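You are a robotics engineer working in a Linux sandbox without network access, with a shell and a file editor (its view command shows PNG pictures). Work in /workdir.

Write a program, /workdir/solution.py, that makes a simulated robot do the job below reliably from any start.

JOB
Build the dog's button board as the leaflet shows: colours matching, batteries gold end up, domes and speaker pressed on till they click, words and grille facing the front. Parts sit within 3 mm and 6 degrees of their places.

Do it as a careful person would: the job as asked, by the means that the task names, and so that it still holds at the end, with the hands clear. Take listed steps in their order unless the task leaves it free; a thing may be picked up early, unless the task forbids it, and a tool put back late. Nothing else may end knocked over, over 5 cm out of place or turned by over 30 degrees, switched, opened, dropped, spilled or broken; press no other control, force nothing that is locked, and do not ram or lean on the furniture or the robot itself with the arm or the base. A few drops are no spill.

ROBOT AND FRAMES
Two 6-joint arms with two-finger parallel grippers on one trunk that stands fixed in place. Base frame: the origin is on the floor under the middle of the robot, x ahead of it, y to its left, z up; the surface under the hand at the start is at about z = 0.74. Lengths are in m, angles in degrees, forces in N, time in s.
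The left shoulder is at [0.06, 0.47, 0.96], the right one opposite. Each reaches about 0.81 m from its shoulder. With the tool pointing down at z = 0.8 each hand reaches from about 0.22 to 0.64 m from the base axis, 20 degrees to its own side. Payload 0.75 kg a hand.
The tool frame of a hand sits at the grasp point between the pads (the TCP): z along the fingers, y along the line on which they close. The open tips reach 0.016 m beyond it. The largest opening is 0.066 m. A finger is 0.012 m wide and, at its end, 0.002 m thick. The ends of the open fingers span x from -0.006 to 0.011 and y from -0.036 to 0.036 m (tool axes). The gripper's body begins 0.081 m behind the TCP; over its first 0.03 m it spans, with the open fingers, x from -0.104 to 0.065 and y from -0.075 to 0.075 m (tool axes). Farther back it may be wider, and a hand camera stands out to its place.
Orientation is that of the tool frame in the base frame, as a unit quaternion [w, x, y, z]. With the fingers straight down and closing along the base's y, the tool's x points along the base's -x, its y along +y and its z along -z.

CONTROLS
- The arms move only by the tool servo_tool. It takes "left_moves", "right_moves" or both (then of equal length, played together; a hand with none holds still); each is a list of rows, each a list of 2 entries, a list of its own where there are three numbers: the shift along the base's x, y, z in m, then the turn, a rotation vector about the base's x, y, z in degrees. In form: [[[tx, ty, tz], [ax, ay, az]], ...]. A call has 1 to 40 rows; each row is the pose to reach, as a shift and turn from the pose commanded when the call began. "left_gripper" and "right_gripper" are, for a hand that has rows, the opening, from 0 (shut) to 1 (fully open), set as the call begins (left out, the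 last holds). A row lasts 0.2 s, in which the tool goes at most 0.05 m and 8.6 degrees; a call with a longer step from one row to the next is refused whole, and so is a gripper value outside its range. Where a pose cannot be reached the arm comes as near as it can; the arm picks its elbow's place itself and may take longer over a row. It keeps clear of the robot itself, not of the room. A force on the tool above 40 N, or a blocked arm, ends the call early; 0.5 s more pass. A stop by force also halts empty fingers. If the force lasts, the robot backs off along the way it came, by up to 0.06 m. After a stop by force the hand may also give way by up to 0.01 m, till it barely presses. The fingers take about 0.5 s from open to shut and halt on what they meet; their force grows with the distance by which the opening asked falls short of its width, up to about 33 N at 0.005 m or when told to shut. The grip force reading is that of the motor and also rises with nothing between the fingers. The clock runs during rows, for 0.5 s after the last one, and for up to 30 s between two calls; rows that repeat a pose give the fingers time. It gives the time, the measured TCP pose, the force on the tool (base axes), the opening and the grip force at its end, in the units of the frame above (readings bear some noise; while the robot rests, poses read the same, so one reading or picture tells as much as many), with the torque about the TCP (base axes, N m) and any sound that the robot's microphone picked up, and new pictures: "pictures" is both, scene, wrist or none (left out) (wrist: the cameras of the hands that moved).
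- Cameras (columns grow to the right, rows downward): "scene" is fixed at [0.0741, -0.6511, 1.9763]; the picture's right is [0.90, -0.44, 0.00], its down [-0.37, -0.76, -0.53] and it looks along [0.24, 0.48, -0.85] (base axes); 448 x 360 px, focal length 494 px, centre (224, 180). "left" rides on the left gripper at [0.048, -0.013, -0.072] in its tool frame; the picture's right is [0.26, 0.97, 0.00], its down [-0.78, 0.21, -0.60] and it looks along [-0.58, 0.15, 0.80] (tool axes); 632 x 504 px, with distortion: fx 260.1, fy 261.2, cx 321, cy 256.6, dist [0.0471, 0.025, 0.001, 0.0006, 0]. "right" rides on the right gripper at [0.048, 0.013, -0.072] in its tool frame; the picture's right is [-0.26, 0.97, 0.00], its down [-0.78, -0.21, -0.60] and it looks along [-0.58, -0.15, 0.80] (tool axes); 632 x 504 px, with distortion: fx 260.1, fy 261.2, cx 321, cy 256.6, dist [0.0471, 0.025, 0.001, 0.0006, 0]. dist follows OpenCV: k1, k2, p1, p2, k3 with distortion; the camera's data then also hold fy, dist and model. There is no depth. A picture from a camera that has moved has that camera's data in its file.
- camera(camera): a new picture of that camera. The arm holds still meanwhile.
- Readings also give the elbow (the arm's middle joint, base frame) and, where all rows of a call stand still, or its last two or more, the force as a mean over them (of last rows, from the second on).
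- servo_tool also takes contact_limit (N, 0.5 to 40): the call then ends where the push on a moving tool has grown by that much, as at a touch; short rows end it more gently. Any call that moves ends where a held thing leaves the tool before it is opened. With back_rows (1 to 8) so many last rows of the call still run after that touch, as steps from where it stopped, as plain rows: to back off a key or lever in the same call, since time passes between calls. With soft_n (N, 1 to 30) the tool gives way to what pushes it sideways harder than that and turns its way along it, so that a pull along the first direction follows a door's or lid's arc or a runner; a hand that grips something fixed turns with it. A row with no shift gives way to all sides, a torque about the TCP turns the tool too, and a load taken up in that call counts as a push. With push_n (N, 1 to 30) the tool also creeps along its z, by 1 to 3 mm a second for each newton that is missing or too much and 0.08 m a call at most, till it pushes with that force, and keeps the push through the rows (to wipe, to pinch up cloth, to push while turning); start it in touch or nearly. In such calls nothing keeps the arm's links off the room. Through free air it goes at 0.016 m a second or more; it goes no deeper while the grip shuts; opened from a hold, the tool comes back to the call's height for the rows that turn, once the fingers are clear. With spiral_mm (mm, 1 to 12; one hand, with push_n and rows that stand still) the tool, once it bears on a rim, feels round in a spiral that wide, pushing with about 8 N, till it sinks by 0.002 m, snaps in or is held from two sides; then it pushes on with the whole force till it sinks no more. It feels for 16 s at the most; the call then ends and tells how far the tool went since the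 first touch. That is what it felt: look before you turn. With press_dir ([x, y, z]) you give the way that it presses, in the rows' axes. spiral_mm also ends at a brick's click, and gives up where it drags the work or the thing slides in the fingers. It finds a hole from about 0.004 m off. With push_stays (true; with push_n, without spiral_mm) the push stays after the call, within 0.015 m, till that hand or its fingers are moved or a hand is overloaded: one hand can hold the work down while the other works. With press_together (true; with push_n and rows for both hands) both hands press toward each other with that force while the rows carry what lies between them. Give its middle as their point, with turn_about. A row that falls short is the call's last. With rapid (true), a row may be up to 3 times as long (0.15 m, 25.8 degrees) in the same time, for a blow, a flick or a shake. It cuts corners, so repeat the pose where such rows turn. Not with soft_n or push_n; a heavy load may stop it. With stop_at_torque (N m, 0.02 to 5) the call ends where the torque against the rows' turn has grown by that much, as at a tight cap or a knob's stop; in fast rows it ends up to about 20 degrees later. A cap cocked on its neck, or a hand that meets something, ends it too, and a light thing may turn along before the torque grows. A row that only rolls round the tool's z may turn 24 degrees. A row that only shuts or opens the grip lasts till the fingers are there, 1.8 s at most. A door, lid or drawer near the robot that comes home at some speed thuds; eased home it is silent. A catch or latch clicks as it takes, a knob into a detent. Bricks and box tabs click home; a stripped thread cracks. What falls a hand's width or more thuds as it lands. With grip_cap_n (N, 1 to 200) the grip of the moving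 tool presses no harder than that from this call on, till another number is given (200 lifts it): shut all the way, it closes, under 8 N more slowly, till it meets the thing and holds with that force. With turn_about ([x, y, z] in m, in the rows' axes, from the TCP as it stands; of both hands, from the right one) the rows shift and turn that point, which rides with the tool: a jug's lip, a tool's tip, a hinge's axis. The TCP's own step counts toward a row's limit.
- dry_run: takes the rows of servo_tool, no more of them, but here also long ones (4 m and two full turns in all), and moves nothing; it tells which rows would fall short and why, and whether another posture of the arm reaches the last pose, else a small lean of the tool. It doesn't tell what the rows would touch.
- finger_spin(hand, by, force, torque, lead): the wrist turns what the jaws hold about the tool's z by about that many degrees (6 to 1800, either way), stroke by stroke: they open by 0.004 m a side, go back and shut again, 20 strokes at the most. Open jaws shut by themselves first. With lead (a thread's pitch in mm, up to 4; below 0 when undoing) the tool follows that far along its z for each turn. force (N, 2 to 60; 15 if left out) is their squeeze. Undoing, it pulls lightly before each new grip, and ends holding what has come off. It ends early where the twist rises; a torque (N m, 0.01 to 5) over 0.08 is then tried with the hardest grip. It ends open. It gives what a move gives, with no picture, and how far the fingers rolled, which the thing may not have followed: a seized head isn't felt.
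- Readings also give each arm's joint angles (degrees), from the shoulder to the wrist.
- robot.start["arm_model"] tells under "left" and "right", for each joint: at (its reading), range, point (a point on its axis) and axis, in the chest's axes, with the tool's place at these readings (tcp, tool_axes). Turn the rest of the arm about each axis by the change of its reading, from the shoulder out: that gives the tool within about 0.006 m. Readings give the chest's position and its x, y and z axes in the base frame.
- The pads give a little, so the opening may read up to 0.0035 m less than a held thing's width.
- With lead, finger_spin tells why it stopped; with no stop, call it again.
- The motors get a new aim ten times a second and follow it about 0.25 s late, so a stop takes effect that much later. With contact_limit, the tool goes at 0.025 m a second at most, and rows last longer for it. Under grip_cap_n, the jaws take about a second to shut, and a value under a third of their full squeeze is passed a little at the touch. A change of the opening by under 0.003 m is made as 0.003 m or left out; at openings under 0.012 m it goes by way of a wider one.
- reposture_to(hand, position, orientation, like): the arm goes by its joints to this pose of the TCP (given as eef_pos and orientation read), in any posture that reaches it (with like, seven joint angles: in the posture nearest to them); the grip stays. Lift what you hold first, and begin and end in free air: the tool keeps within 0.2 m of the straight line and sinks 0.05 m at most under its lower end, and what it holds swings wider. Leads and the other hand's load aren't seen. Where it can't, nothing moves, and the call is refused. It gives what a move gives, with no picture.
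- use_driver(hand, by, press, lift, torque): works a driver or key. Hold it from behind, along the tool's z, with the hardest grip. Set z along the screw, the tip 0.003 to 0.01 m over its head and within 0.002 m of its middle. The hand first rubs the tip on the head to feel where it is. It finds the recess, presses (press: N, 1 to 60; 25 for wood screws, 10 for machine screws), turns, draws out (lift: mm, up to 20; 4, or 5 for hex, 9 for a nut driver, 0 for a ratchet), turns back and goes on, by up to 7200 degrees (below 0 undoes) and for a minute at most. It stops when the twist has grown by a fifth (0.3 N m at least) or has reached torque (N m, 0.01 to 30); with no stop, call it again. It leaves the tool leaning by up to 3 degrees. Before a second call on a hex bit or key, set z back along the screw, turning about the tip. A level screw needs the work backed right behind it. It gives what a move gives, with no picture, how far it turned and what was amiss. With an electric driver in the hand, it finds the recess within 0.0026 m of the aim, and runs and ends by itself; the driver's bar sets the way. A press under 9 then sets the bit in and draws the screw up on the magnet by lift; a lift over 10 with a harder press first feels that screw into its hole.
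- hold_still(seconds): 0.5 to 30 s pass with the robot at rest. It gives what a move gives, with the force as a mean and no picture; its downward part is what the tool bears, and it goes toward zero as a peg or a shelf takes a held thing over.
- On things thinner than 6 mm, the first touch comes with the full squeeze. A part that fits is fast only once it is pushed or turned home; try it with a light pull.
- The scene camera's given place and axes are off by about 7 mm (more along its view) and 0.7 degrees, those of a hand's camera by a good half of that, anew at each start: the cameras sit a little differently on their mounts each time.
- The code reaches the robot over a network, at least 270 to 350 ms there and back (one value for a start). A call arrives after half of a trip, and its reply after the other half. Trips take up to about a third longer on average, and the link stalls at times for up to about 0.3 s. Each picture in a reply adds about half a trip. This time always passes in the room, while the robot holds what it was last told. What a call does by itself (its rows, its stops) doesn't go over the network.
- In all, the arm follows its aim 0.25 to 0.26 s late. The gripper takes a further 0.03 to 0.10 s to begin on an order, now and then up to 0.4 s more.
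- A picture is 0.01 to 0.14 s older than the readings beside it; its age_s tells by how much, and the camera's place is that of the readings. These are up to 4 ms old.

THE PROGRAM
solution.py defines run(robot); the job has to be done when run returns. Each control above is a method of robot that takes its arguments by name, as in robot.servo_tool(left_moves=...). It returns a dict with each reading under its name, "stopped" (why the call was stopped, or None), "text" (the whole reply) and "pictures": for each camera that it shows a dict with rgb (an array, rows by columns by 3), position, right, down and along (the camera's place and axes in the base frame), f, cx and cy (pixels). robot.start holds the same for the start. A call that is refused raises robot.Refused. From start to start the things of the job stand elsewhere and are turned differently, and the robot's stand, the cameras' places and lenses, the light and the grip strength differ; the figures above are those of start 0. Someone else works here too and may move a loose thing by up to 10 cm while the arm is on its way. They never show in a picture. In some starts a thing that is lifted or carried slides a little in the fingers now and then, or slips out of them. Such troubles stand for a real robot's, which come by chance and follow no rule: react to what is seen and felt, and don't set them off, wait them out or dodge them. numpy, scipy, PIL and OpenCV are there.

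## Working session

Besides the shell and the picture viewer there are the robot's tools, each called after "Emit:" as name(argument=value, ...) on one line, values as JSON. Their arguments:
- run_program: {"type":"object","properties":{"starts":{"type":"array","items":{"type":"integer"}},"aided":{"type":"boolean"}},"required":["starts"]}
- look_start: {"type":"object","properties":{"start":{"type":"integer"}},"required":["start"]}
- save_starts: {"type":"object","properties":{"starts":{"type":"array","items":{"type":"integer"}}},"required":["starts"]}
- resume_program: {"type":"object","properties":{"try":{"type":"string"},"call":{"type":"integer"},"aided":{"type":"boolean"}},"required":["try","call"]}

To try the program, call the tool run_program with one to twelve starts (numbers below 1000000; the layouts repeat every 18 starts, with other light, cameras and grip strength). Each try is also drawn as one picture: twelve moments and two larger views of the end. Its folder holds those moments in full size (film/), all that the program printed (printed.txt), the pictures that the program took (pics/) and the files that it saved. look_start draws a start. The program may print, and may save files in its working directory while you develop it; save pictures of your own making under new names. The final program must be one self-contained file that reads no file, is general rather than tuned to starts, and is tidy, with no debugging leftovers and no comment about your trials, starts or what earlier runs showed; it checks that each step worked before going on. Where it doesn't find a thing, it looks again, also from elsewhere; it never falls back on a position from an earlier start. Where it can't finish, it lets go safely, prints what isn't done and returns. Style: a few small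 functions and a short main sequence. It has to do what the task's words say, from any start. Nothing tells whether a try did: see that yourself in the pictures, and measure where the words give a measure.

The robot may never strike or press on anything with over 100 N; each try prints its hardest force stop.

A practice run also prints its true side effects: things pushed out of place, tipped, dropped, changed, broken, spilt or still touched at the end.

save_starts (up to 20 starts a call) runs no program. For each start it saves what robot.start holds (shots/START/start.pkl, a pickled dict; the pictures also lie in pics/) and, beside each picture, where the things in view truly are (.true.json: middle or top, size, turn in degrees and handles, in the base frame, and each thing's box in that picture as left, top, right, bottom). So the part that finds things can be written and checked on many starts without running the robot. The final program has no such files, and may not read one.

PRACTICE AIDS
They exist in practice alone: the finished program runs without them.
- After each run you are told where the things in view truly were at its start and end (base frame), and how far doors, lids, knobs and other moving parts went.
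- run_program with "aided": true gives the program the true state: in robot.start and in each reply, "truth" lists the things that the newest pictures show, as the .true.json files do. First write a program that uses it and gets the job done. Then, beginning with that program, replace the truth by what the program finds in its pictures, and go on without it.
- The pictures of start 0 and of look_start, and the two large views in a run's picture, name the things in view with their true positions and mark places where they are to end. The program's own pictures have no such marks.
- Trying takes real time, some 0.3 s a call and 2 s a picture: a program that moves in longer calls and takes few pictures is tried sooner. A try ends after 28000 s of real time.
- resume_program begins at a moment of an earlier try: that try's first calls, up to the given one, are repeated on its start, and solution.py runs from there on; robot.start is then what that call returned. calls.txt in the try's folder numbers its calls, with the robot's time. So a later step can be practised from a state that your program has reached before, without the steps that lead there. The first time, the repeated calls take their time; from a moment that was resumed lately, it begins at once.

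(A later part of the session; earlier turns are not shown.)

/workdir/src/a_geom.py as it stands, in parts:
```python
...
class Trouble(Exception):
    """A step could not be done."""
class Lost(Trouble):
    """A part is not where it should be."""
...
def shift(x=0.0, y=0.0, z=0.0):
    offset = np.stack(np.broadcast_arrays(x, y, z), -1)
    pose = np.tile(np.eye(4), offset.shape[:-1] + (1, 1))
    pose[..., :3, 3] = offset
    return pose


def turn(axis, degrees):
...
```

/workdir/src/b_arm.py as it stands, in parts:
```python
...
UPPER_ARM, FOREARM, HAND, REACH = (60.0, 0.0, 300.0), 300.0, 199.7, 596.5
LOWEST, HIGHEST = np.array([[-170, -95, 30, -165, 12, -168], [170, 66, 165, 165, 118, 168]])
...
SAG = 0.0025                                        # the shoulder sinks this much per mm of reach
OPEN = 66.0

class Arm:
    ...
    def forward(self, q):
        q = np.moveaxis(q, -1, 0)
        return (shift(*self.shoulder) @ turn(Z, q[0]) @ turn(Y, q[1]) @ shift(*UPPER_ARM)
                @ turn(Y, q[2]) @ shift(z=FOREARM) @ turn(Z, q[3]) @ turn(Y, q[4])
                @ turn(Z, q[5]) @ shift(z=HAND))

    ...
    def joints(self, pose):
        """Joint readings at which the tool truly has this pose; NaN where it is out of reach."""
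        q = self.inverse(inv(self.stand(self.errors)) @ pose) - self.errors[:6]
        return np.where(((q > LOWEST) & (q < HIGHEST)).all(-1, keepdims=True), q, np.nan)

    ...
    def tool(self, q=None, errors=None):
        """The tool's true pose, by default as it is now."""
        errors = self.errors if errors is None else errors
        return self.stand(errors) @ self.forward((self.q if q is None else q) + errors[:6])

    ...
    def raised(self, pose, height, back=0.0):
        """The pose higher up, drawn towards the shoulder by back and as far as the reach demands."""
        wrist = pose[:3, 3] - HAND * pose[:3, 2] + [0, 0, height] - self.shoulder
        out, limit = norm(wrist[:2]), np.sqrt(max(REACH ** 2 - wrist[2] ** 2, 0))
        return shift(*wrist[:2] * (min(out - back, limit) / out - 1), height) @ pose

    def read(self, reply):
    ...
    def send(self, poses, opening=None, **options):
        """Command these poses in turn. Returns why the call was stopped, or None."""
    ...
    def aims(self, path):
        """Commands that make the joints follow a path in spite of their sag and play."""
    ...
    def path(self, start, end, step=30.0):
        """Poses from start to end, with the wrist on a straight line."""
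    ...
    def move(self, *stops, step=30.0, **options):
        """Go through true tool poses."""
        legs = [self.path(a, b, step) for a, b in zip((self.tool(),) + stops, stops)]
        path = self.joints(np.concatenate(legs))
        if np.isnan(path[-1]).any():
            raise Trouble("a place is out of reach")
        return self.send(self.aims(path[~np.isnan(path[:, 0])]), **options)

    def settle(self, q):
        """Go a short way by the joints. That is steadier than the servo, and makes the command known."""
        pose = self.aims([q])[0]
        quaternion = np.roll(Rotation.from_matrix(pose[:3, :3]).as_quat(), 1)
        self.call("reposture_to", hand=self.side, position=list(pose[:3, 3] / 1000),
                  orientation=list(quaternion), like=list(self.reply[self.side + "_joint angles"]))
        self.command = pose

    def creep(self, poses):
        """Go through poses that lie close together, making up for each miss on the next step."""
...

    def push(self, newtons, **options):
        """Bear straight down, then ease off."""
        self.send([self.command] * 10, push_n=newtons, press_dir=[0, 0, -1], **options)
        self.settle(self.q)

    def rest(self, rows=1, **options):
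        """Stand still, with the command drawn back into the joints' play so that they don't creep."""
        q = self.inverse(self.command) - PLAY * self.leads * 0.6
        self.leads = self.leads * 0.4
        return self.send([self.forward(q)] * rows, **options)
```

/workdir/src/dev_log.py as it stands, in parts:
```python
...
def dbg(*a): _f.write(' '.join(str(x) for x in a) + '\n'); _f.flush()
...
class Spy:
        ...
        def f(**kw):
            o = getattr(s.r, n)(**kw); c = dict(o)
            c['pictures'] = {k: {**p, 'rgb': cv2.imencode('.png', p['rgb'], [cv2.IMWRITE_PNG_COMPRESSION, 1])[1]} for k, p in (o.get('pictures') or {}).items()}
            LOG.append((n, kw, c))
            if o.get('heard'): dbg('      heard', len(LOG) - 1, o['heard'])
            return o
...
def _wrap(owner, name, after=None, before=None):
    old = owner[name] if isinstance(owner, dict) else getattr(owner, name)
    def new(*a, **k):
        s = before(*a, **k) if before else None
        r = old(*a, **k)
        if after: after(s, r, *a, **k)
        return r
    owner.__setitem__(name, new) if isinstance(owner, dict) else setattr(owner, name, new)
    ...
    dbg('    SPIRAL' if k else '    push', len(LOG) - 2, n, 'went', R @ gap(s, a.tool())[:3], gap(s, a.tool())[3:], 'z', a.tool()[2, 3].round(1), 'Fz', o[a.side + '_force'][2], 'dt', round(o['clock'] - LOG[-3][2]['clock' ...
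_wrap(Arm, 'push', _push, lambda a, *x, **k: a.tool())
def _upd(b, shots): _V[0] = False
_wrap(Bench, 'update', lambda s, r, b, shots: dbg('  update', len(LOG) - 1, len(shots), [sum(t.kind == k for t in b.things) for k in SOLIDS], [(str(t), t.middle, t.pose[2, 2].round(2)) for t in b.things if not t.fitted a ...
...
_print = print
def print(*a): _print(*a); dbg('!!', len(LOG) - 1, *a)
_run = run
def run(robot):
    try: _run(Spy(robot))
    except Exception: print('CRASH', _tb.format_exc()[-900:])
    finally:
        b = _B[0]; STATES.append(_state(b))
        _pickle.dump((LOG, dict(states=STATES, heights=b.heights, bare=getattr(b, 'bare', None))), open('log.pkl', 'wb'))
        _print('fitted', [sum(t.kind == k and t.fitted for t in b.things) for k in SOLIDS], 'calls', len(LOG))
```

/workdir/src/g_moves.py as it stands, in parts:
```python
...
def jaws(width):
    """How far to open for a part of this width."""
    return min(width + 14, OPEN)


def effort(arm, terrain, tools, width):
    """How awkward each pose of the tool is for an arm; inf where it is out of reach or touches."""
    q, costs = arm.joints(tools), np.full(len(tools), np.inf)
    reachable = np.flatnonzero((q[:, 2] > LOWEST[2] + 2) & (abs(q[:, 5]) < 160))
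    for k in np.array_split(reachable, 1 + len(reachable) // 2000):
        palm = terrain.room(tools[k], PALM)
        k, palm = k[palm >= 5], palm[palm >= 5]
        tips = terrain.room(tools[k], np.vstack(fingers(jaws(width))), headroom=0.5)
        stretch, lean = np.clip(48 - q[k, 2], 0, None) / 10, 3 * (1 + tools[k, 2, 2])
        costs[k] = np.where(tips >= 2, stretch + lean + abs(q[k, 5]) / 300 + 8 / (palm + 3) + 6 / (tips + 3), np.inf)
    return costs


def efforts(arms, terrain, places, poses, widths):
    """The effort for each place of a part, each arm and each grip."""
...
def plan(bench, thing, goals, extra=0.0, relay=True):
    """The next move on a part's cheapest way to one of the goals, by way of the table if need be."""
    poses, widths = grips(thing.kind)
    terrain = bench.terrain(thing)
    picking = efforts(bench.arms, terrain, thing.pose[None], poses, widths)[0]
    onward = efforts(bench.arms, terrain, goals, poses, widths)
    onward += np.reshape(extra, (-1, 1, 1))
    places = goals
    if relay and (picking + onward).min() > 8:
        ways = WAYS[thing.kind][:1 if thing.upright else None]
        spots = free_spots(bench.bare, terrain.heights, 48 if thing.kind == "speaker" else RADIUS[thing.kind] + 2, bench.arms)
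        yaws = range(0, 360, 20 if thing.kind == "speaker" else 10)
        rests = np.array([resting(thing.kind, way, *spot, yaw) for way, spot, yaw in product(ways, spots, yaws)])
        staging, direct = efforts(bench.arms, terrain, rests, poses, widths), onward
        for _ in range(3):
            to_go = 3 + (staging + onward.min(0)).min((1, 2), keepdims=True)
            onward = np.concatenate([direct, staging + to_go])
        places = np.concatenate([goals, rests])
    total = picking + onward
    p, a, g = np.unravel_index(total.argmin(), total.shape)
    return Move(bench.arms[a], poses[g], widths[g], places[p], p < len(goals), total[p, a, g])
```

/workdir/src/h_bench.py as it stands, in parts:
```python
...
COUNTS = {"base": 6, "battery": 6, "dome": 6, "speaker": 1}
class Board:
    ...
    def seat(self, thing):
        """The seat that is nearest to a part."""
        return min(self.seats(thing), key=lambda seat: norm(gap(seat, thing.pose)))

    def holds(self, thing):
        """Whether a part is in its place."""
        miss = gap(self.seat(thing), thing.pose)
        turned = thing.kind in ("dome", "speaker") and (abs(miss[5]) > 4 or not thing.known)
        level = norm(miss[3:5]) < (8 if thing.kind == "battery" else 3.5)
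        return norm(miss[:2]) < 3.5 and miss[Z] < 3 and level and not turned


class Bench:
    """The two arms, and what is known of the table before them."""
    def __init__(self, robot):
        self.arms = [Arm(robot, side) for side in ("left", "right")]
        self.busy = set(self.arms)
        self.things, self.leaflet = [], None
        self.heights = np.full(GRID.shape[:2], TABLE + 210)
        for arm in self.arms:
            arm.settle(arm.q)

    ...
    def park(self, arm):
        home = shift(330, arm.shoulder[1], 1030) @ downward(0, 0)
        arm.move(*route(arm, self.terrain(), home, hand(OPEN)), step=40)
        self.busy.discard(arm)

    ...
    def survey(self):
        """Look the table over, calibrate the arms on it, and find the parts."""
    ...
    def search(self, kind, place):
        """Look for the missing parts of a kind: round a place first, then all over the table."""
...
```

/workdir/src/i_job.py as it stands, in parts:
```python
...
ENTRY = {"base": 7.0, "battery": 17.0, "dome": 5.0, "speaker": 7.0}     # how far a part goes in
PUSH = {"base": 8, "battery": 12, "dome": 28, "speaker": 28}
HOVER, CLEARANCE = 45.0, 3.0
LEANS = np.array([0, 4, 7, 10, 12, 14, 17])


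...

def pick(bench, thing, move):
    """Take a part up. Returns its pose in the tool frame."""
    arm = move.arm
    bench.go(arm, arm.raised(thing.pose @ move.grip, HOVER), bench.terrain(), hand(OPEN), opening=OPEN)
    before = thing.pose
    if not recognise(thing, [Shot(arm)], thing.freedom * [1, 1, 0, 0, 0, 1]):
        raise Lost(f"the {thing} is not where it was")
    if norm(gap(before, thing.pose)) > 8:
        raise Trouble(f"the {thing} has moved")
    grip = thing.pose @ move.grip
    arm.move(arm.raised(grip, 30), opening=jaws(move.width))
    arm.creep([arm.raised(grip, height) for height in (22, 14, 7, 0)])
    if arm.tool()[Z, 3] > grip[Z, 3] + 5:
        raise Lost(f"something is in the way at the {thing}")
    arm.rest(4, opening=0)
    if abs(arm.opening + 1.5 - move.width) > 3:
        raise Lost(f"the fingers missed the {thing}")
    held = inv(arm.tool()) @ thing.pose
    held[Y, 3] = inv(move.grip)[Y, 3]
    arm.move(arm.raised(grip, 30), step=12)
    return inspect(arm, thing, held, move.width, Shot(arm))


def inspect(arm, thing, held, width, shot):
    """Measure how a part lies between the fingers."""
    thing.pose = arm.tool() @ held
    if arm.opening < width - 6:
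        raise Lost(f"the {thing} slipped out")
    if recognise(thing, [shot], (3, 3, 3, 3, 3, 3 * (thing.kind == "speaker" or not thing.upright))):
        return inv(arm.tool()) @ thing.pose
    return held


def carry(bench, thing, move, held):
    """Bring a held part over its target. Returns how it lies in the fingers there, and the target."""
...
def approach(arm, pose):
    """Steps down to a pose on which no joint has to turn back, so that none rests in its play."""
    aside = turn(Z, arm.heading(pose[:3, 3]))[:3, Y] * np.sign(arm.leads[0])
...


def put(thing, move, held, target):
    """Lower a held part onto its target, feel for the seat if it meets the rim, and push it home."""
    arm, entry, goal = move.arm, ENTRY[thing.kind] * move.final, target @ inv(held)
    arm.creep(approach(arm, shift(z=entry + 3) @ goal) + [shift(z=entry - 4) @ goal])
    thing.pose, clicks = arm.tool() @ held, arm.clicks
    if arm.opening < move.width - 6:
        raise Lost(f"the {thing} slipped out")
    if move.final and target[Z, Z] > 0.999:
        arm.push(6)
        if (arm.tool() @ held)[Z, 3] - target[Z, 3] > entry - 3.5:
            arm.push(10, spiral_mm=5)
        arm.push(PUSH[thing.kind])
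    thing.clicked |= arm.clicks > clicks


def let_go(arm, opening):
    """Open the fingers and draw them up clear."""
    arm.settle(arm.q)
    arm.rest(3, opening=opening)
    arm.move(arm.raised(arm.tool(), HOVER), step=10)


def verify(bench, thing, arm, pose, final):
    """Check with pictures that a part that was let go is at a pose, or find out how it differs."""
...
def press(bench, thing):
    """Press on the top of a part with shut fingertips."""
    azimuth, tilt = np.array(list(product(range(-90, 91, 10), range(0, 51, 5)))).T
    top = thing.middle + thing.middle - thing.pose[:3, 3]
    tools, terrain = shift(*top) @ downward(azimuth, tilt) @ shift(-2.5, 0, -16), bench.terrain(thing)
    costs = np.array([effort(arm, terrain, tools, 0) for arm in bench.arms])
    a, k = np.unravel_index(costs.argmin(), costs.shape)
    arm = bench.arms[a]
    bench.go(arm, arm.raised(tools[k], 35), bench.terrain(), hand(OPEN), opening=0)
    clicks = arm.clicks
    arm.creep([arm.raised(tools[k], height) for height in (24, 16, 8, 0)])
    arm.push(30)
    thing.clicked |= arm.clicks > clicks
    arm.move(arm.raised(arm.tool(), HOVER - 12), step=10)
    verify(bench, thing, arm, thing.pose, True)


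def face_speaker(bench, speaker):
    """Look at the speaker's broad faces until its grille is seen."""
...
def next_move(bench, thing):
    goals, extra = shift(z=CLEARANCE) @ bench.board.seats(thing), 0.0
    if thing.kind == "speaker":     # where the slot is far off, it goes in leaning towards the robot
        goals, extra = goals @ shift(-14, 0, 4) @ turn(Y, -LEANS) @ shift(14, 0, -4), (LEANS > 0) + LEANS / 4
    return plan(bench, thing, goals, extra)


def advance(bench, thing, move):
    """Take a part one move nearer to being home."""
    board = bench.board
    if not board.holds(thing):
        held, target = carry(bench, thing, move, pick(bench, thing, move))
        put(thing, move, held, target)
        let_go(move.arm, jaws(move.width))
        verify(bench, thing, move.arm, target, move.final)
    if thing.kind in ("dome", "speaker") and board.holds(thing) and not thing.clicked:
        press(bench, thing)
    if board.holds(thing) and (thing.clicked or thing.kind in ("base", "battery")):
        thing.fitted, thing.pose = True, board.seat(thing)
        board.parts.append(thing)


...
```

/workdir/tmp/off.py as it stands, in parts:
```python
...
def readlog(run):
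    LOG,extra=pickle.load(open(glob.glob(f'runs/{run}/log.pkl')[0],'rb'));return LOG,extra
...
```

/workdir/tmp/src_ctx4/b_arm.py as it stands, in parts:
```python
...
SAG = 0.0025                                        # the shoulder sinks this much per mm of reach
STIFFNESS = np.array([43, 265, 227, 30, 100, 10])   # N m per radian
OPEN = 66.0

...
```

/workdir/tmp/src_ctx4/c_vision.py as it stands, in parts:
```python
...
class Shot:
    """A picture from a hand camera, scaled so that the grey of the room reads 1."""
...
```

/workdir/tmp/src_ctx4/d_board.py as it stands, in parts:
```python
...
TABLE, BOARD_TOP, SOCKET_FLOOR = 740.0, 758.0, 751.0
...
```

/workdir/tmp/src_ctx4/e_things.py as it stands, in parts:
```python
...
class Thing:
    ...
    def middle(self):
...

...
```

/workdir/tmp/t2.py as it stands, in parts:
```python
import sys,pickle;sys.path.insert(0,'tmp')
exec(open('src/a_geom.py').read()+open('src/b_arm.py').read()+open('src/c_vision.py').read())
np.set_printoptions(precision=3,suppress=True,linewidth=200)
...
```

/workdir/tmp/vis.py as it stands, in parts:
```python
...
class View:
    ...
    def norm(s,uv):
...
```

View /workdir/runs/017_start1/film.png

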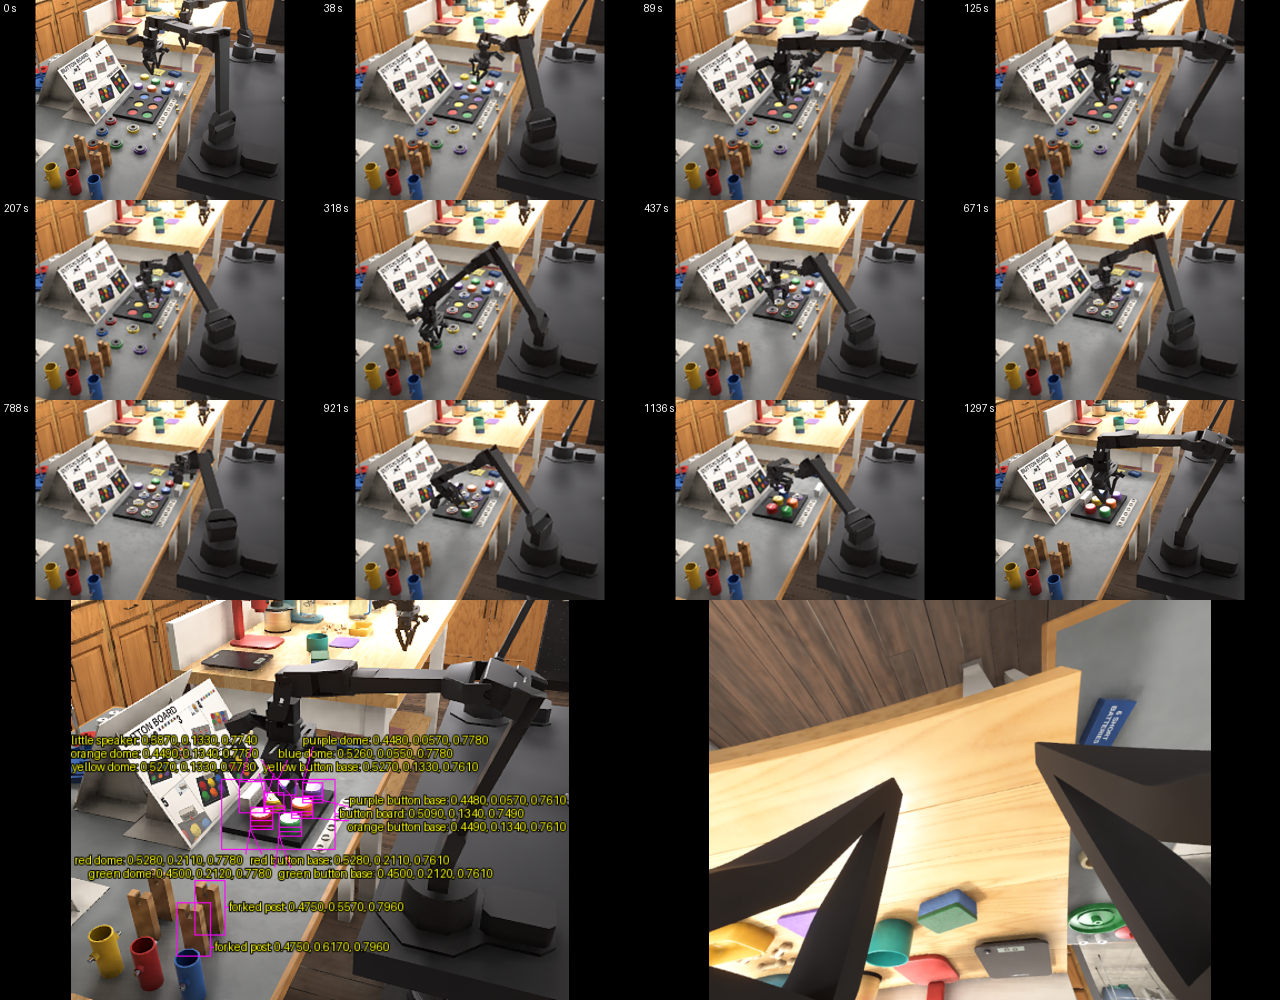

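```bash
cd /workdir && cut -c1-230 runs/017_start1/dbg.txt | sed -n '/^## 687/,$p'; tail -5 runs/017_start1/calls.txt | cut -c1-300; echo; cut -c1-200 runs/017_start7/dbg.txt | grep -v "fit \|word" | tail -32; cat runs/017_start1/printed.txt | tail -3
```

```text
## 687 purple dome right (595,-49) az41 t35 J3 52 -> (443,48) az60 t35 J3 69 FINAL 2.8 lean 0.0 cpu 72
    fit 690 purple dome [100.] [ 0.4 -0.3  0.   0.   0.   0. ]
    word True 0.0
    creep 695 [-1.5  0.9  0.4] [-0.5 -0.1 -0.3] [ 0.8 -0.7  2.2] [-0.3 -1.  -1.2] rot [-0.1  0.2 -0.2] Fz 3.0 open 66.0
    fit 698 purple dome [87.] [ 1.   0.7 -0.3 -0.  -0.1  0. ]
    word False 0.0
    fit 700 board [71.] [-0.1 -0.5  0.   0.   0.  -0.3]
    fit 700 purple dome [65.] [-0.  0. -0. -0.  0. -0.]
    fit 700 purple dome [97.] [ 0.5  0.8 -0.9  0.1 -1.2  0. ]
    word False 0.0
    creep 706 [-2.5  0.3 -1.2] [-0.7 -0.7 -0. ] [ 2.  -0.2  2.7] [-1.  -0.5 -1.9] [-0.4  0.2 -0.4] [0.7 0.2 2.6] rot [-0.1  0.   0. ] Fz 4.2 open 52.1
    push 707 6 went [ 2.4 -0.1 -3.6] [ 0.3 -0.6  0.4] z 789.0 Fz 7.9 dt 2.9 
      heard 709 snap
    push 709 28 went [ 6.7  0.3 -1.6] [ 1.5 -1.4  0.1] z 787.3 Fz 6.3 dt 2.5 ): the force on the tool passed its limit at 40 N (t
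    fit 717 board [93. 92.] [ 4.2  5.   0.2  0.   0.  -0.1]
    fit 717 purple dome [94. 97.] [ 0.3  1.6  0.1 -0.6 -0.8 -0. ]
    word True 1.5
    verify 717 [ 0.3  1.6  0.1 -0.6 -0.8  1.5] 
   => fitted True clicked True
    fit 719 white speaker [65.] [ 0.4 -1.1  0.   0.   0.   1.6]
    grille 719 False [-1.  -0.1  0. ] [0. 0. 1.]
    fit 721 white speaker [64.] [-0.6  2.5  0.   0.   0.  -0.9]
    grille 721 True [1.  0.1 0. ] [0. 0. 1.]
## 721 white speaker left (358,-23) az-87 t20 J3 75 -> (587,168) az-90 t20 J3 47 FINAL 3.1 lean 0.0 cpu 73
    fit 724 white speaker [91.] [-0.1 -2.2  0.   0.   0.  -0.8]
    creep 729 [-1.8 -0.1  0.4] [-2.1  0.2 -1.7] [-0.4  0.5 -0.1] [1.4 0.6 1.2] rot [0.3 0.1 0.1] Fz 2.4 open 41.8
    fit 732 white speaker [95.] [-0.6 -1.6 -0.3  0.4  0.1 -1.1]
    fit 734 board [] [0. 0. 0. 0. 0. 0.]
    fit 734 white speaker [86.] [ 0.  0. -0. -0.  0. -0.]
    creep 740 [-3.5  0.5 -2.6] [-1.2 -0.7 -0.9] [ 0.6 -1.6  0.4] [ 0.4  1.2 -1.4] [ 0.2 -0.  -0.7] [0.7 1.  2.8] rot [0.3 0.4 0.2] Fz 1.9 open 27.3
    push 741 6 went [ 0.4  0.  -0.4] [-0.2 -0.  -0.2] z 797.2 Fz 6.9 dt 2.8 
    SPIRAL 743 10 went [-0.6 -1.1 -5.6] [-1.9  0.2 -1.3] z 791.6 Fz 5.0 dt 10.1 ): it sank and bears again, or is held from two side
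    push 745 28 went [1.4 0.1 0.1] [-0.8 -0.2  0. ] z 791.7 Fz 3.8 dt 2.2 : the force on the tool passed its limit at 40 N (th
    fit 753 board [91. 83.] [ 1.6 -0.3  0.   0.   0.  -0.2]
    fit 753 white speaker [86. 94.] [ 0.4  0.4  0.3  0.7 -0.7  0.1]
    verify 753 [ 0.4  0.4  0.3  0.7 -0.7  0.1] 
    creep 758 [-1.1 -0.2  1. ] [-0.3 -0.5  0.6] [1.4 1.  2.4] [0.  1.  0.3] rot [ 0.1 -0.1  0.1] Fz 10.4 open 0.0
      heard 759 snap
    push 759 30 went [ 9.  -0.2 -0.9] [-1.7 -2.7 -0. ] z 812.6 Fz 28.9 dt 2.9 
    fit 765 board [82.] [ 0.7  0.2 -0.8  0.   0.  -0. ]
    fit 765 white speaker [84. 98.] [-0.8  0.3 -1.5  0.2  0.4  0.1]
    verify 765 [-0.8  0.3 -1.5  0.2  0.4  0.1] 
   => fitted True clicked True
762 1288.3 s servo_tool
763 1289.3 s servo_tool
764 1291.7 s servo_tool
765 1292.9 s servo_tool
766 1296.6 s servo_tool

    push 243 6 went [ 0.2 -0.5 -3.1] [-0.   0.  -0.1] z 775.6 Fz 8.2 dt 2.9 
    push 245 8 went [ 0.1 -0.1 -0.1] [-0. -0.  0.] z 775.5 Fz 10.5 dt 2.9 
    verify 253 [-1.  -0.1  1.5 -0.6  0.5  0. ] true [462. 137. 761.] [147.0] board [523. 137. 749.] [-90.0]
   => fitted True clicked False
## 253 green base left (359,378) az-20 t0 J3 129 -> (465,212) az-41 t0 J3 87 FINAL 1.7 lean 0.0 cpu 48
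    creep 260 [-2.2  0.1 -2. ] [-2.8 -0.  -0.9] [-0.9 -0.  -0.3] [0.  0.1 0. ] rot [ 0.2  0.5 -0.2] Fz 2.9 open 66.0
    creep 271 [-3.8 -0.3 -2.9] [-0.9  0.9 -0.5] [3.5 0.4 2.1] [-1.3 -0.2 -1.6] [-1.3  0.  -1.7] [-0.4  0.1  3.1] rot [ 0.4  0.5 -0.1] Fz 6.5 open 52.9
    push 272 6 went [ 0.8  0.8 -0.9] [ 0.1 -0.  -0.1] z 780.3 Fz 7.6 dt 2.9 
    SPIRAL 274 10 went [-2.9 -2.7 -7.5] [-0.9 -0.3  1. ] z 772.8 Fz 10.0 dt 17.4 
    push 276 8 went [ 0.7  0.1 -0.1] [ 0.1 -0.3  0.4] z 772.7 Fz 9.7 dt 2.9 
    verify 284 [ 0.6  0.1  0.5  0.5 -1.   0. ] true [460. 214. 761.] [-131.0] board [520. 136. 749.] [-90.0]
   => fitted True clicked False
## 284 gold battery left (395,149) az177 t-10 J3 92 -> (532,410) az0 t-10 J3 78 stage 9.5 lean 90.0 cpu 58
    creep 291 [-2.1 -0.  -1.7] [-2.2  0.2 -1.1] [-0.7  0.  -0.6] [ 0.  -0.3 -0.4] rot [ 0.6  0.5 -0.3] Fz 2.8 open 29.9
    creep 302 [-2.   1.2 -1.7] [-2.7 -0.4 -2.4] [-0.1 -1.  -0.5] [ 2.4 -1.   3.3] [-0.2  0.  -1. ] [-1.2  0.4 -0.1] rot [-0.1  0.7 -0.1] Fz 2.7 open 14.5
    verify 307 [-2.2  0.9  0.   0.  -0.   1.1] true [534. 411. 748.] [-89.0] board [520. 136. 749.] [-90.0]
   => fitted False clicked False
## 307 gold battery left (515,408) az-179 t-40 J3 124 -> (452,54) az10 t50 J3 79 FINAL 3.9 lean 0.0 cpu 61
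!! 307 a place is out of reach
## 310 gold battery left (515,408) az-179 t-40 J3 124 -> (452,54) az10 t50 J3 79 FINAL 3.9 lean 0.0 cpu 64
!! 310 a place is out of reach
## 313 gold battery left (515,408) az-179 t-40 J3 124 -> (452,54) az10 t50 J3 79 FINAL 3.9 lean 0.0 cpu 66
!! 313 a place is out of reach
## 316 gold battery left (515,408) az-179 t-40 J3 124 -> (452,54) az10 t50 J3 79 FINAL 3.9 lean 0.0 cpu 69
!! 316 a place is out of reach
## 319 gold battery left (515,408) az-179 t-40 J3 124 -> (452,54) az10 t50 J3 79 FINAL 3.9 lean 0.0 cpu 72
!! 319 a place is out of reach
## 322 gold battery left (515,408) az-179 t-40 J3 124 -> (452,54) az10 t50 J3 79 FINAL 3.9 lean 0.0 cpu 74
!! 322 a place is out of reach
## 325 gold battery left (515,408) az-179 t-40 J3 124 -> (452,54) az10 t50 J3 79 FINAL 3.9 lean 0.0 cpu 77
!! 325 a place is out of reach
!! 327 Not done: a place is out of reach
a place is out of reach
a place is out of reach
fitted [6, 6, 6, 1] calls 767
```

```bash
cd /workdir && python3 - <<'E'
import re
def sub(f,a,b,c=1):
    s=open(f).read(); assert a in s,(f,a); open(f,'w').write(s.replace(a,b) if c==0 else s.replace(a,b,c))
B='src/b_arm.py'
sub(B,'''        wrist = pose[:3, 3] - HAND * pose[:3, 2] + [0, 0, height] - self.shoulder
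        out, limit = norm(wrist[:2]), np.sqrt(max(REACH ** 2 - wrist[2] ** 2, 0))
        return shift(*wrist[:2] * (min(out - back, limit) / out - 1), height) @ pose
''','''        x, y, z = np.moveaxis(pose[..., :3, 3] - HAND * pose[..., :3, 2] - self.shoulder - self.errors[12:15], -1, 0)
        limit = np.sqrt(np.maximum(REACH ** 2 - (z + height) ** 2, 0))
        inward = np.minimum(np.hypot(x, y) - back, limit) / np.hypot(x, y) - 1
        return shift(x * inward, y * inward, height) @ pose
''')
sub(B,'OPEN = 66.0','STIFFNESS = np.array([43, 265, 227, 30, 100, 10])   # N m per radian\nOPEN, HOVER = 66.0, 45.0')
sub(B,'''        return self.send(self.aims(path[~np.isnan(path[:, 0])]), **options)
''','''        if self.send(self.aims(path[~np.isnan(path[:, 0])]), **options):
            raise Trouble(self.reply["stopped"])
''')
sub(B,'''    def push(self, newtons, **options):
        """Bear straight down, then ease off."""
        self.send([self.command] * 10, push_n=newtons, press_dir=[0, 0, -1], **options)
        self.settle(self.q)
''','''    def push(self, newtons):
        """Bear straight down: the soft joints are driven the way that such a force bends them."""
        levers = (self.forward(self.q + np.eye(6) / 100) - self.forward(self.q))[:, :3, 3]
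        way = -levers.T @ (levers[:, Z] / STIFFNESS)
        self.send([self.command] * 10, push_n=newtons, press_dir=list(way / norm(way)))
        self.settle(self.q)

    def seek(self, newtons, **options):
        """Go straight down till the tool bears on something, then ease off."""
        self.send([self.command] * 10, push_n=newtons, press_dir=[0, 0, -1], **options)
        self.settle(self.q)
''')
G='src/g_moves.py'
sub(G,'''    reachable = np.flatnonzero((q[:, 2] > LOWEST[2] + 2) & (abs(q[:, 5]) < 160))
''','''    reachable = np.flatnonzero((q[:, 2] > LOWEST[2] + 2) & (abs(q[:, 5]) < 160))
    above = arm.joints(arm.raised(tools[reachable], HOVER + 10))
    reachable = reachable[abs(above - q[reachable]).max(1) < 30]
''')
sub(G,'''    onward = efforts(bench.arms, terrain, goals, poses, widths)
''','''    for arm, tool in bench.failed:
        picking[bench.arms.index(arm)] += 3 * (norm((thing.pose @ poses - tool) * [50, 50, 50, 1], axis=(1, 2)) < 25)
    onward = efforts(bench.arms, terrain, goals, poses, widths)
''')
H='src/h_bench.py'
sub(H,'''        self.things, self.leaflet = [], None
''','''        self.things, self.leaflet = [], None
        self.failed = []        # arms and tool poses of the grips that came to nothing
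''')
J='src/i_job.py'
s=open(J).read()
s=s.replace('''PUSH = {"base": 8, "battery": 12, "dome": 28, "speaker": 28}
HOVER, CLEARANCE = 45.0, 3.0
LEANS = np.array([0, 4, 7, 10, 12, 14, 17])
''','''PUSHES = {"base": [8], "battery": [12], "dome": [15, 21, 27], "speaker": [15, 21, 27]}
CLEARANCE = 3.0
LEANS = np.array([0, 10, 13, 16])
''')
i=s.index('def put('); j=s.index('def let_go(')
s=s[:i]+'''def bear_on(arm, thing, forces):
    """Push a part home, harder each time, until it clicks."""
    for newtons in forces:
        if not thing.clicked:
            clicks = arm.clicks
            arm.push(newtons)
            thing.clicked = arm.clicks > clicks


def put(thing, move, held, target):
    """Lower a held part onto its target, feel for the seat if it meets the rim, and push it home."""
    arm, entry, goal = move.arm, ENTRY[thing.kind] * move.final, target @ inv(held)
    arm.creep(approach(arm, shift(z=entry + 3) @ goal) + [shift(z=entry - 4) @ goal])
    thing.pose, clicks = arm.tool() @ held, arm.clicks
    if arm.opening < move.width - 6:
        raise Lost(f"the {thing} slipped out")
    if move.final:
        arm.seek(6)
        if arm.tool()[Z, 3] - goal[Z, 3] > entry - 3.5:
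            arm.seek(10, spiral_mm=5)
        thing.clicked = arm.clicks > clicks
        if target[Z, Z] > 0.999:
            bear_on(arm, thing, PUSHES[thing.kind])
        else:       # drawn against the slot's front edge, it falls upright into the slot
            arm.creep([shift(*-step * target[:2, X], -1) @ arm.tool() for step in (3, 5)])


'''+s[j:]
s=s.replace('''    clicks = arm.clicks
    arm.creep([arm.raised(tools[k], height) for height in (24, 16, 8, 0)])
    arm.push(30)
    thing.clicked |= arm.clicks > clicks
''','''    arm.creep([arm.raised(tools[k], height) for height in (24, 16, 8, 0)])
    bear_on(arm, thing, (18, 24, 30))
''')
s=s.replace('''goals @ shift(-14, 0, 4) @ turn(Y, -LEANS) @ shift(14, 0, -4), (LEANS > 0) + LEANS / 4''','''goals @ shift(-14 + 3 * (LEANS > 0)) @ turn(Y, -LEANS) @ shift(14), LEANS / 3''')
i=s.index('def advance('); 
s=s[:i]+'''def transfer(bench, thing, move):
    """Take a part to the move's target; if it cannot get there, put it back."""
    arm, held = move.arm, pick(bench, thing, move)
    back = replace(move, target=thing.origin, final=False)
    try:
        held, target = carry(bench, thing, move, held)
        put(thing, move, held, target)
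    except Trouble:
        thing.pose = arm.tool() @ held
        arm.rest(3)
        if arm.opening < move.width - 6:
            raise Lost(f"the {thing} slipped out") from None
        put(thing, back, *carry(bench, thing, back, held))
        raise
    let_go(arm, jaws(move.width))
    verify(bench, thing, arm, target, move.final)


def advance(bench, thing, move):
    """Take a part one move nearer to being home."""
    board = bench.board
    if not board.holds(thing):
        transfer(bench, thing, move)
    if thing.kind in ("dome", "speaker") and board.holds(thing) and not thing.clicked:
        press(bench, thing)
    if board.holds(thing) and (thing.clicked or thing.kind in ("base", "battery")):
        thing.fitted, thing.pose = True, board.seat(thing)
        board.parts.append(thing)


def fit_all(bench, kind):
    """Fit the parts of one kind, the most awkward first."""
    thing, place = None, bench.board.pose[:3, 3]
    for _ in range(3 * COUNTS[kind] + 6):
        bench.search(kind, place)
        loose = [other for other in bench.things if other.kind == kind and not other.fitted]
        if kind == "speaker" and loose and not loose[0].known:
            face_speaker(bench, loose[0])
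        moves = {other: next_move(bench, other) for other in loose}
        possible = [other for other in loose if moves[other].cost < np.inf or bench.board.holds(other)]
        if not possible:
            break
        thing = thing if thing in possible else max(possible, key=lambda other: moves[other].cost)
        move, grip = moves[thing], thing.pose @ moves[thing].grip
        try:
            advance(bench, thing, move)
        except Trouble as trouble:
            print(trouble)
            bench.failed.append((move.arm, grip))
            for arm in bench.busy:
                with suppress(Trouble):
                    let_go(arm, max(arm.opening, jaws(move.width)))
            if isinstance(trouble, Lost):
                place = np.r_[thing.middle[:2], TABLE]
                bench.things.remove(thing)
    if sum(part.kind == kind for part in bench.board.parts) < COUNTS[kind]:
        raise Trouble(f"not every {kind} could be fitted")


def run(robot):
    bench = Bench(robot)
    try:
        bench.survey()
        for kind in COUNTS:
            fit_all(bench, kind)
    except Trouble as trouble:
        print("Not done:", trouble)
    for arm in list(bench.busy):
        with suppress(Trouble):
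            bench.park(arm)
'''
s=s.replace('''def pick(bench, thing, move):
    """Take a part up. Returns its pose in the tool frame."""''','''def pick(bench, thing, move):
    """Close the fingers on a part. Returns its pose in the tool frame."""''')
s=s.replace('''    arm.move(arm.raised(grip, 30), step=12)
    return inspect(arm, thing, held, move.width, Shot(arm))
''','''    return held
''')
s=s.replace('''    back = replace(move, target=thing.origin, final=False)
    try:
''','''    back = replace(move, target=thing.pose, final=False)
    try:
        arm.move(arm.raised(arm.tool(), 30), step=12)
        held = inspect(arm, thing, held, move.width, Shot(arm))
''')
s=s.replace('''    arm.move(arm.raised(arm.tool(), HOVER), step=10)
''','''    arm.move(arm.raised(arm.tool(), np.clip(TABLE + 140 - arm.tool()[Z, 3], 1, HOVER)), step=10)
''')
open(J,'w').write(s)
D='src/dev_log.py'
s=open(D).read()
s=s.replace("_wrap(Arm, 'push', _push, lambda a, *x, **k: a.tool())","_wrap(Arm, 'push', _push, lambda a, *x, **k: a.tool())\n_wrap(Arm, 'seek', _push, lambda a, *x, **k: a.tool())")
s=s.replace("def print(*a): _print(*a); dbg('!!', len(LOG) - 1, *a)","def print(*a): _print(*[str(x)[:70] for x in a]); dbg('!!', len(LOG) - 1, *a, [f'{f.name}:{f.lineno}' for x in a if isinstance(x, Exception) for f in _tb.extract_tb(x.__traceback__) if f.name != 'new'])")
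s=s.replace("except Exception: print('CRASH', _tb.format_exc()[-900:])","except Exception: _print('CRASH', _tb.format_exc()[-900:]); dbg('!! CRASH', _tb.format_exc())")
s=s.replace("    s = before(*a, **k) if before else None","    s = before(*a, **k) if before else None")
open(D,'w').write(s)
E
./build.sh dev_log; cat > tmp/t1.py <<'E'
exec(open('tmp/off.py').read())
LOG,_=readlog('017_start1')
print([ (n,o['left_eef_pos'],o['stopped']) for n,k,o in LOG[-2:]], LOG[-1][2]['text'][:600])
E
python3 tmp/t1.py
```

```text
[('servo_tool', [0.484, 0.1415, 0.8876], None), ('servo_tool', [0.3294, 0.4681, 1.0335], None)] clock: 1296.6
left_eef_pos: [0.3294, 0.4681, 1.0335]
left_orientation: [0.003, -0.003, 1.0, 0.002]
left_force: [6.2, -0.5, 0.1]
left_moment: [0.05, -0.25, -0.01]
left_opening: 0.066
left_gripper_force: 0.1
left_joint angles: [0.5, -16.9, 0.0, 112.8, -0.2, 83.7, 0.8]
left_elbow: [0.0299, 0.4699, 1.264]
right_eef_pos: [0.3237, -0.4685, 1.0346]
right_orientation: [-0.01, 0.026, 1.0, 0.012]
right_force: [-0.7, -0.3, 0.4]
right_moment: [-0.09, 0.01, -0.01]
right_opening: 0.066
right_gripper_force: 0.0
right_joint angles: [-0.7, -17.0, 0.0, 112.8, 1.3, 85.4, 2.2]
right_elbow: [0.029, -0.47, 1.2641]
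```

Emit:
run_program(starts=[0,2,7,10], aided=true)

```text
start 0: the program ran to its end; ended at 1806 s after 1074 calls; force stops 0; side effects: none; picture: runs/018_start0/film.png
truly, at the start (base frame, m): button board middle [0.52, -0.01, 0.749], turned -90.0 degrees; red button base middle [0.528, 0.161, 0.75], turned -83.0 degrees; short battery middle [0.423, 0.262, 0.753], turned 5.0 degrees; yellow button base middle [0.413, 0.175, 0.75], turned -7.0 degrees; short battery middle [0.322, 0.044, 0.753], turned -102.0 degrees; blue button base middle [0.66, 0.317, 0.75], turned -119.0 degrees; short battery middle [0.464, 0.242, 0.753], turned -163.0 degrees; green button base middle [0.536, 0.253, 0.75], turned -150.0 degrees; short battery middle [0.342, 0.262, 0.753], turned -103.0 degrees; orange button base middle [0.384, 0.379, 0.75], turned 113.0 degrees; short battery middle [0.47, 0.168, 0.753], turned -21.0 degrees; purple button base middle [0.561, 0.341, 0.75], turned -2.0 degrees; short battery middle [0.365, -0.192, 0.753], turned 132.0 degrees; red dome middle [0.428, -0.309, 0.751], turned -78.0 degrees; yellow dome middle [0.632, -0.312, 0.751], turned -115.0 degrees; blue dome middle [0.428, -0.189, 0.751], turned -79.0 degrees
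truly, at the end (base frame, m): button board middle [0.519, -0.004, 0.749], turned -89.0 degrees; red button base middle [0.537, 0.074, 0.761], turned -79.0 degrees; yellow button base middle [0.538, -0.003, 0.761], turned 7.0 degrees; blue button base middle [0.539, -0.081, 0.761], turned 170.0 degrees; green button base middle [0.459, 0.074, 0.761], turned -171.0 degrees; orange button base middle [0.46, -0.005, 0.761], turned 12.0 degrees; purple button base middle [0.459, -0.082, 0.761], turned -124.0 degrees; short battery middle [0.459, -0.082, 0.768], turned 142.0 degrees; red dome middle [0.537, 0.074, 0.778], turned -88.0 degrees; yellow dome middle [0.538, -0.003, 0.778], turned -90.0 degrees; blue dome middle [0.539, -0.081, 0.778], turned -92.0 degrees; green dome middle [0.459, 0.074, 0.778], turned -88.0 degrees; orange dome middle [0.46, -0.005, 0.778], turned -91.0 degrees; purple dome middle [0.598, -0.215, 0.751], turned -114.0 degrees; little speaker middle [0.349, -0.276, 0.754], turned 101.0 degrees; forked post middle [0.475, 0.467, 0.796], turned -84.0 degrees
the orange dome is not where it was put
Not done: not every dome could be fitted
fitted [6, 6, 4, 0] calls 1075

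start 2: the program ran to its end; ended at 981 s after 542 calls; force stops 0; side effects: none; picture: runs/018_start2/film.png
truly, at the start (base frame, m): button board middle [0.501, 0.083, 0.749], turned -91.0 degrees; red button base middle [0.591, 0.268, 0.75], turned -88.0 degrees; short battery middle [0.317, 0.314, 0.753], turned 93.0 degrees; yellow button base middle [0.407, 0.283, 0.75], turned 134.0 degrees; short battery middle [0.559, 0.428, 0.753], turned 106.0 degrees; blue button base middle [0.768, 0.365, 0.75], turned 60.0 degrees; short battery middle [0.313, 0.145, 0.753], turned 177.0 degrees; green button base middle [0.493, 0.263, 0.75], turned -83.0 degrees; short battery middle [0.303, 0.078, 0.753], turned -134.0 degrees; orange button base middle [0.595, 0.355, 0.75], turned 132.0 degrees; short battery middle [0.377, -0.199, 0.753], turned 3.0 degrees; purple button base middle [0.398, 0.402, 0.75], turned -166.0 degrees; short battery middle [0.319, -0.239, 0.753], turned -137.0 degrees; red dome middle [0.436, -0.183, 0.751], turned -70.0 degrees; yellow dome middle [0.621, -0.2, 0.751], turned -104.0 degrees; blue dome middle [0.428, -0.097, 0.751], turned -80.0 degrees
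truly, at the end (base frame, m): button board middle [0.501, 0.081, 0.749], turned -91.0 degrees; red button base middle [0.521, 0.158, 0.761], turned -108.0 degrees; short battery middle [0.442, 0.08, 0.768], turned 82.0 degrees; yellow button base middle [0.518, 0.081, 0.761], turned 123.0 degrees; short battery middle [0.521, 0.157, 0.768], turned 76.0 degrees; blue button base middle [0.518, 0.003, 0.761], turned 27.0 degrees; short battery middle [0.519, 0.081, 0.768], turned 172.0 degrees; green button base middle [0.443, 0.16, 0.761], turned -93.0 degrees; short battery middle [0.443, 0.161, 0.768], turned -116.0 degrees; orange button base middle [0.442, 0.081, 0.761], turned 100.0 degrees; short battery middle [0.44, 0.004, 0.768], turned 24.0 degrees; purple button base middle [0.44, 0.004, 0.761], turned 153.0 degrees; short battery middle [0.518, 0.003, 0.768], turned -109.0 degrees; yellow dome middle [0.621, -0.2, 0.751], turned -104.0 degrees; blue dome middle [0.428, -0.097, 0.751], turned -80.0 degrees; green dome middle [0.443, 0.161, 0.779], turned -90.0 degrees
the gold battery is not where it was
a place is out of reach
there is no clear way to a place
there is no clear way to a place
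there is no clear way to a place
there is no clear way to a place
there is no clear way to a place
there is no clear way to a place
there is no clear way to a place
there is no clear way to a place
there is no clear way to a place
there is no clear way to a place
there is no clear way to a place
there is no clear way to a place
there is no clear way to a place
there is no clear way to a place
there is no clear way to a place
there is no clear way to a place
there is no clear way to a place
there is no clear way to a place
there is no clear way to a place
there is no clear way to a place
there is no clear way to a place
there is no clear way to a place
Not done: not every dome could be fitted
fitted [6, 6, 0, 0] calls 543

start 7: the program ran to its end; ended at 1737 s after 981 calls; force stops 0; side effects: none; picture: runs/018_start7/film.png
truly, at the start (base frame, m): button board middle [0.52, 0.14, 0.749], turned -90.0 degrees; red button base middle [0.565, 0.33, 0.75], turned -47.0 degrees; short battery middle [0.347, 0.183, 0.757], turned -24.0 degrees; yellow button base middle [0.546, 0.431, 0.75], turned -88.0 degrees; short battery middle [0.391, 0.084, 0.753], turned -166.0 degrees; blue button base middle [0.703, 0.424, 0.75], turned -151.0 degrees; short battery middle [0.372, 0.322, 0.753], turned 6.0 degrees; green button base middle [0.357, 0.38, 0.75], turned -111.0 degrees; short battery middle [0.393, 0.153, 0.748], turned 87.0 degrees; orange button base middle [0.385, 0.48, 0.75], turned -173.0 degrees; short battery middle [0.321, 0.09, 0.753], turned 179.0 degrees; purple button base middle [0.456, 0.324, 0.75], turned -33.0 degrees; short battery middle [0.306, 0.014, 0.753], turned 6.0 degrees; red dome middle [0.424, -0.134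, 0.751], turned -63.0 degrees; yellow dome middle [0.616, -0.143, 0.751], turned -133.0 degrees; blue dome middle [0.415, -0.053, 0.751], turned -89.0 degrees
truly, at the end (base frame, m): button board middle [0.519, 0.137, 0.749], turned -89.0 degrees; red button base middle [0.537, 0.215, 0.761], turned -64.0 degrees; yellow button base middle [0.537, 0.138, 0.761], turned -123.0 degrees; blue button base middle [0.539, 0.059, 0.761], turned -164.0 degrees; green button base middle [0.458, 0.214, 0.761], turned -131.0 degrees; orange button base middle [0.46, 0.136, 0.761], turned 147.0 degrees; purple button base middle [0.461, 0.059, 0.761], turned -78.0 degrees; red dome middle [0.537, 0.215, 0.778], turned -87.0 degrees; yellow dome middle [0.537, 0.138, 0.778], turned -86.0 degrees; blue dome middle [0.539, 0.059, 0.778], turned -89.0 degrees; green dome middle [0.458, 0.214, 0.778], turned -91.0 degrees; orange dome middle [0.46, 0.136, 0.778], turned -89.0 degrees; purple dome middle [0.461, 0.059, 0.778], turned -89.0 degrees; little speaker middle [0.597, 0.138, 0.774], turned -89.0 degrees; forked post middle [0.475, 0.557, 0.796], turned -92.0 degrees; forked post middle [0.475, 0.617, 0.796], turned -84.0 degrees
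the purple base slipped out
the gold battery is not where it was put
the gold battery is not where it was put
the gold battery is not where it was put
the gold battery is not where it was put
a place is out of reach
fitted [6, 6, 6, 1] calls 982

start 10: the program ran to its end; ended at 1442 s after 787 calls; force stops 0; side effects: none; picture: runs/018_start10/film.png
truly, at the start (base frame, m): button board middle [0.521, 0.031, 0.749], turned -91.0 degrees; red button base middle [0.592, 0.211, 0.75], turned -81.0 degrees; short battery middle [0.479, 0.272, 0.753], turned 4.0 degrees; yellow button base middle [0.407, 0.253, 0.75], turned -19.0 degrees; short battery middle [0.324, 0.293, 0.753], turned 8.0 degrees; blue button base middle [0.642, 0.306, 0.75], turned -80.0 degrees; short battery middle [0.529, 0.291, 0.753], turned -11.0 degrees; green button base middle [0.624, 0.391, 0.75], turned 41.0 degrees; short battery middle [0.401, 0.192, 0.753], turned -152.0 degrees; orange button base middle [0.504, 0.384, 0.75], turned -60.0 degrees; short battery middle [0.394, -0.015, 0.748], turned -90.0 degrees; purple button base middle [0.364, 0.357, 0.75], turned -155.0 degrees; short battery middle [0.323, 0.134, 0.753], turned 136.0 degrees; red dome middle [0.439, -0.266, 0.751], turned -92.0 degrees; yellow dome middle [0.673, -0.259, 0.751], turned -121.0 degrees; blue dome middle [0.421, -0.16, 0.751], turned -90.0 degrees
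truly, at the end (base frame, m): button board middle [0.522, 0.032, 0.749], turned -90.0 degrees; red button base middle [0.54, 0.11, 0.761], turned -88.0 degrees; yellow button base middle [0.54, 0.033, 0.761], turned -3.0 degrees; blue button base middle [0.54, -0.045, 0.761], turned -89.0 degrees; green button base middle [0.462, 0.109, 0.761], turned 17.0 degrees; orange button base middle [0.462, 0.033, 0.761], turned -169.0 degrees; purple button base middle [0.462, -0.045, 0.761], turned 132.0 degrees; red dome middle [0.54, 0.11, 0.778], turned -89.0 degrees; yellow dome middle [0.54, 0.033, 0.778], turned -92.0 degrees; blue dome middle [0.54, -0.045, 0.778], turned -92.0 degrees; green dome middle [0.462, 0.109, 0.778], turned -88.0 degrees; orange dome middle [0.462, 0.033, 0.778], turned -89.0 degrees; purple dome middle [0.462, -0.045, 0.778], turned -89.0 degrees; little speaker middle [0.6, 0.032, 0.774], turned -90.0 degrees; forked post middle [0.475, 0.457, 0.796], turned -92.0 degrees; forked post middle [0.475, 0.517, 0.796], turned -84.0 degrees
the gold battery is not where it was
the gold battery is not where it was
the fingers missed the gold battery
fitted [6, 6, 6, 1] calls 788
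```

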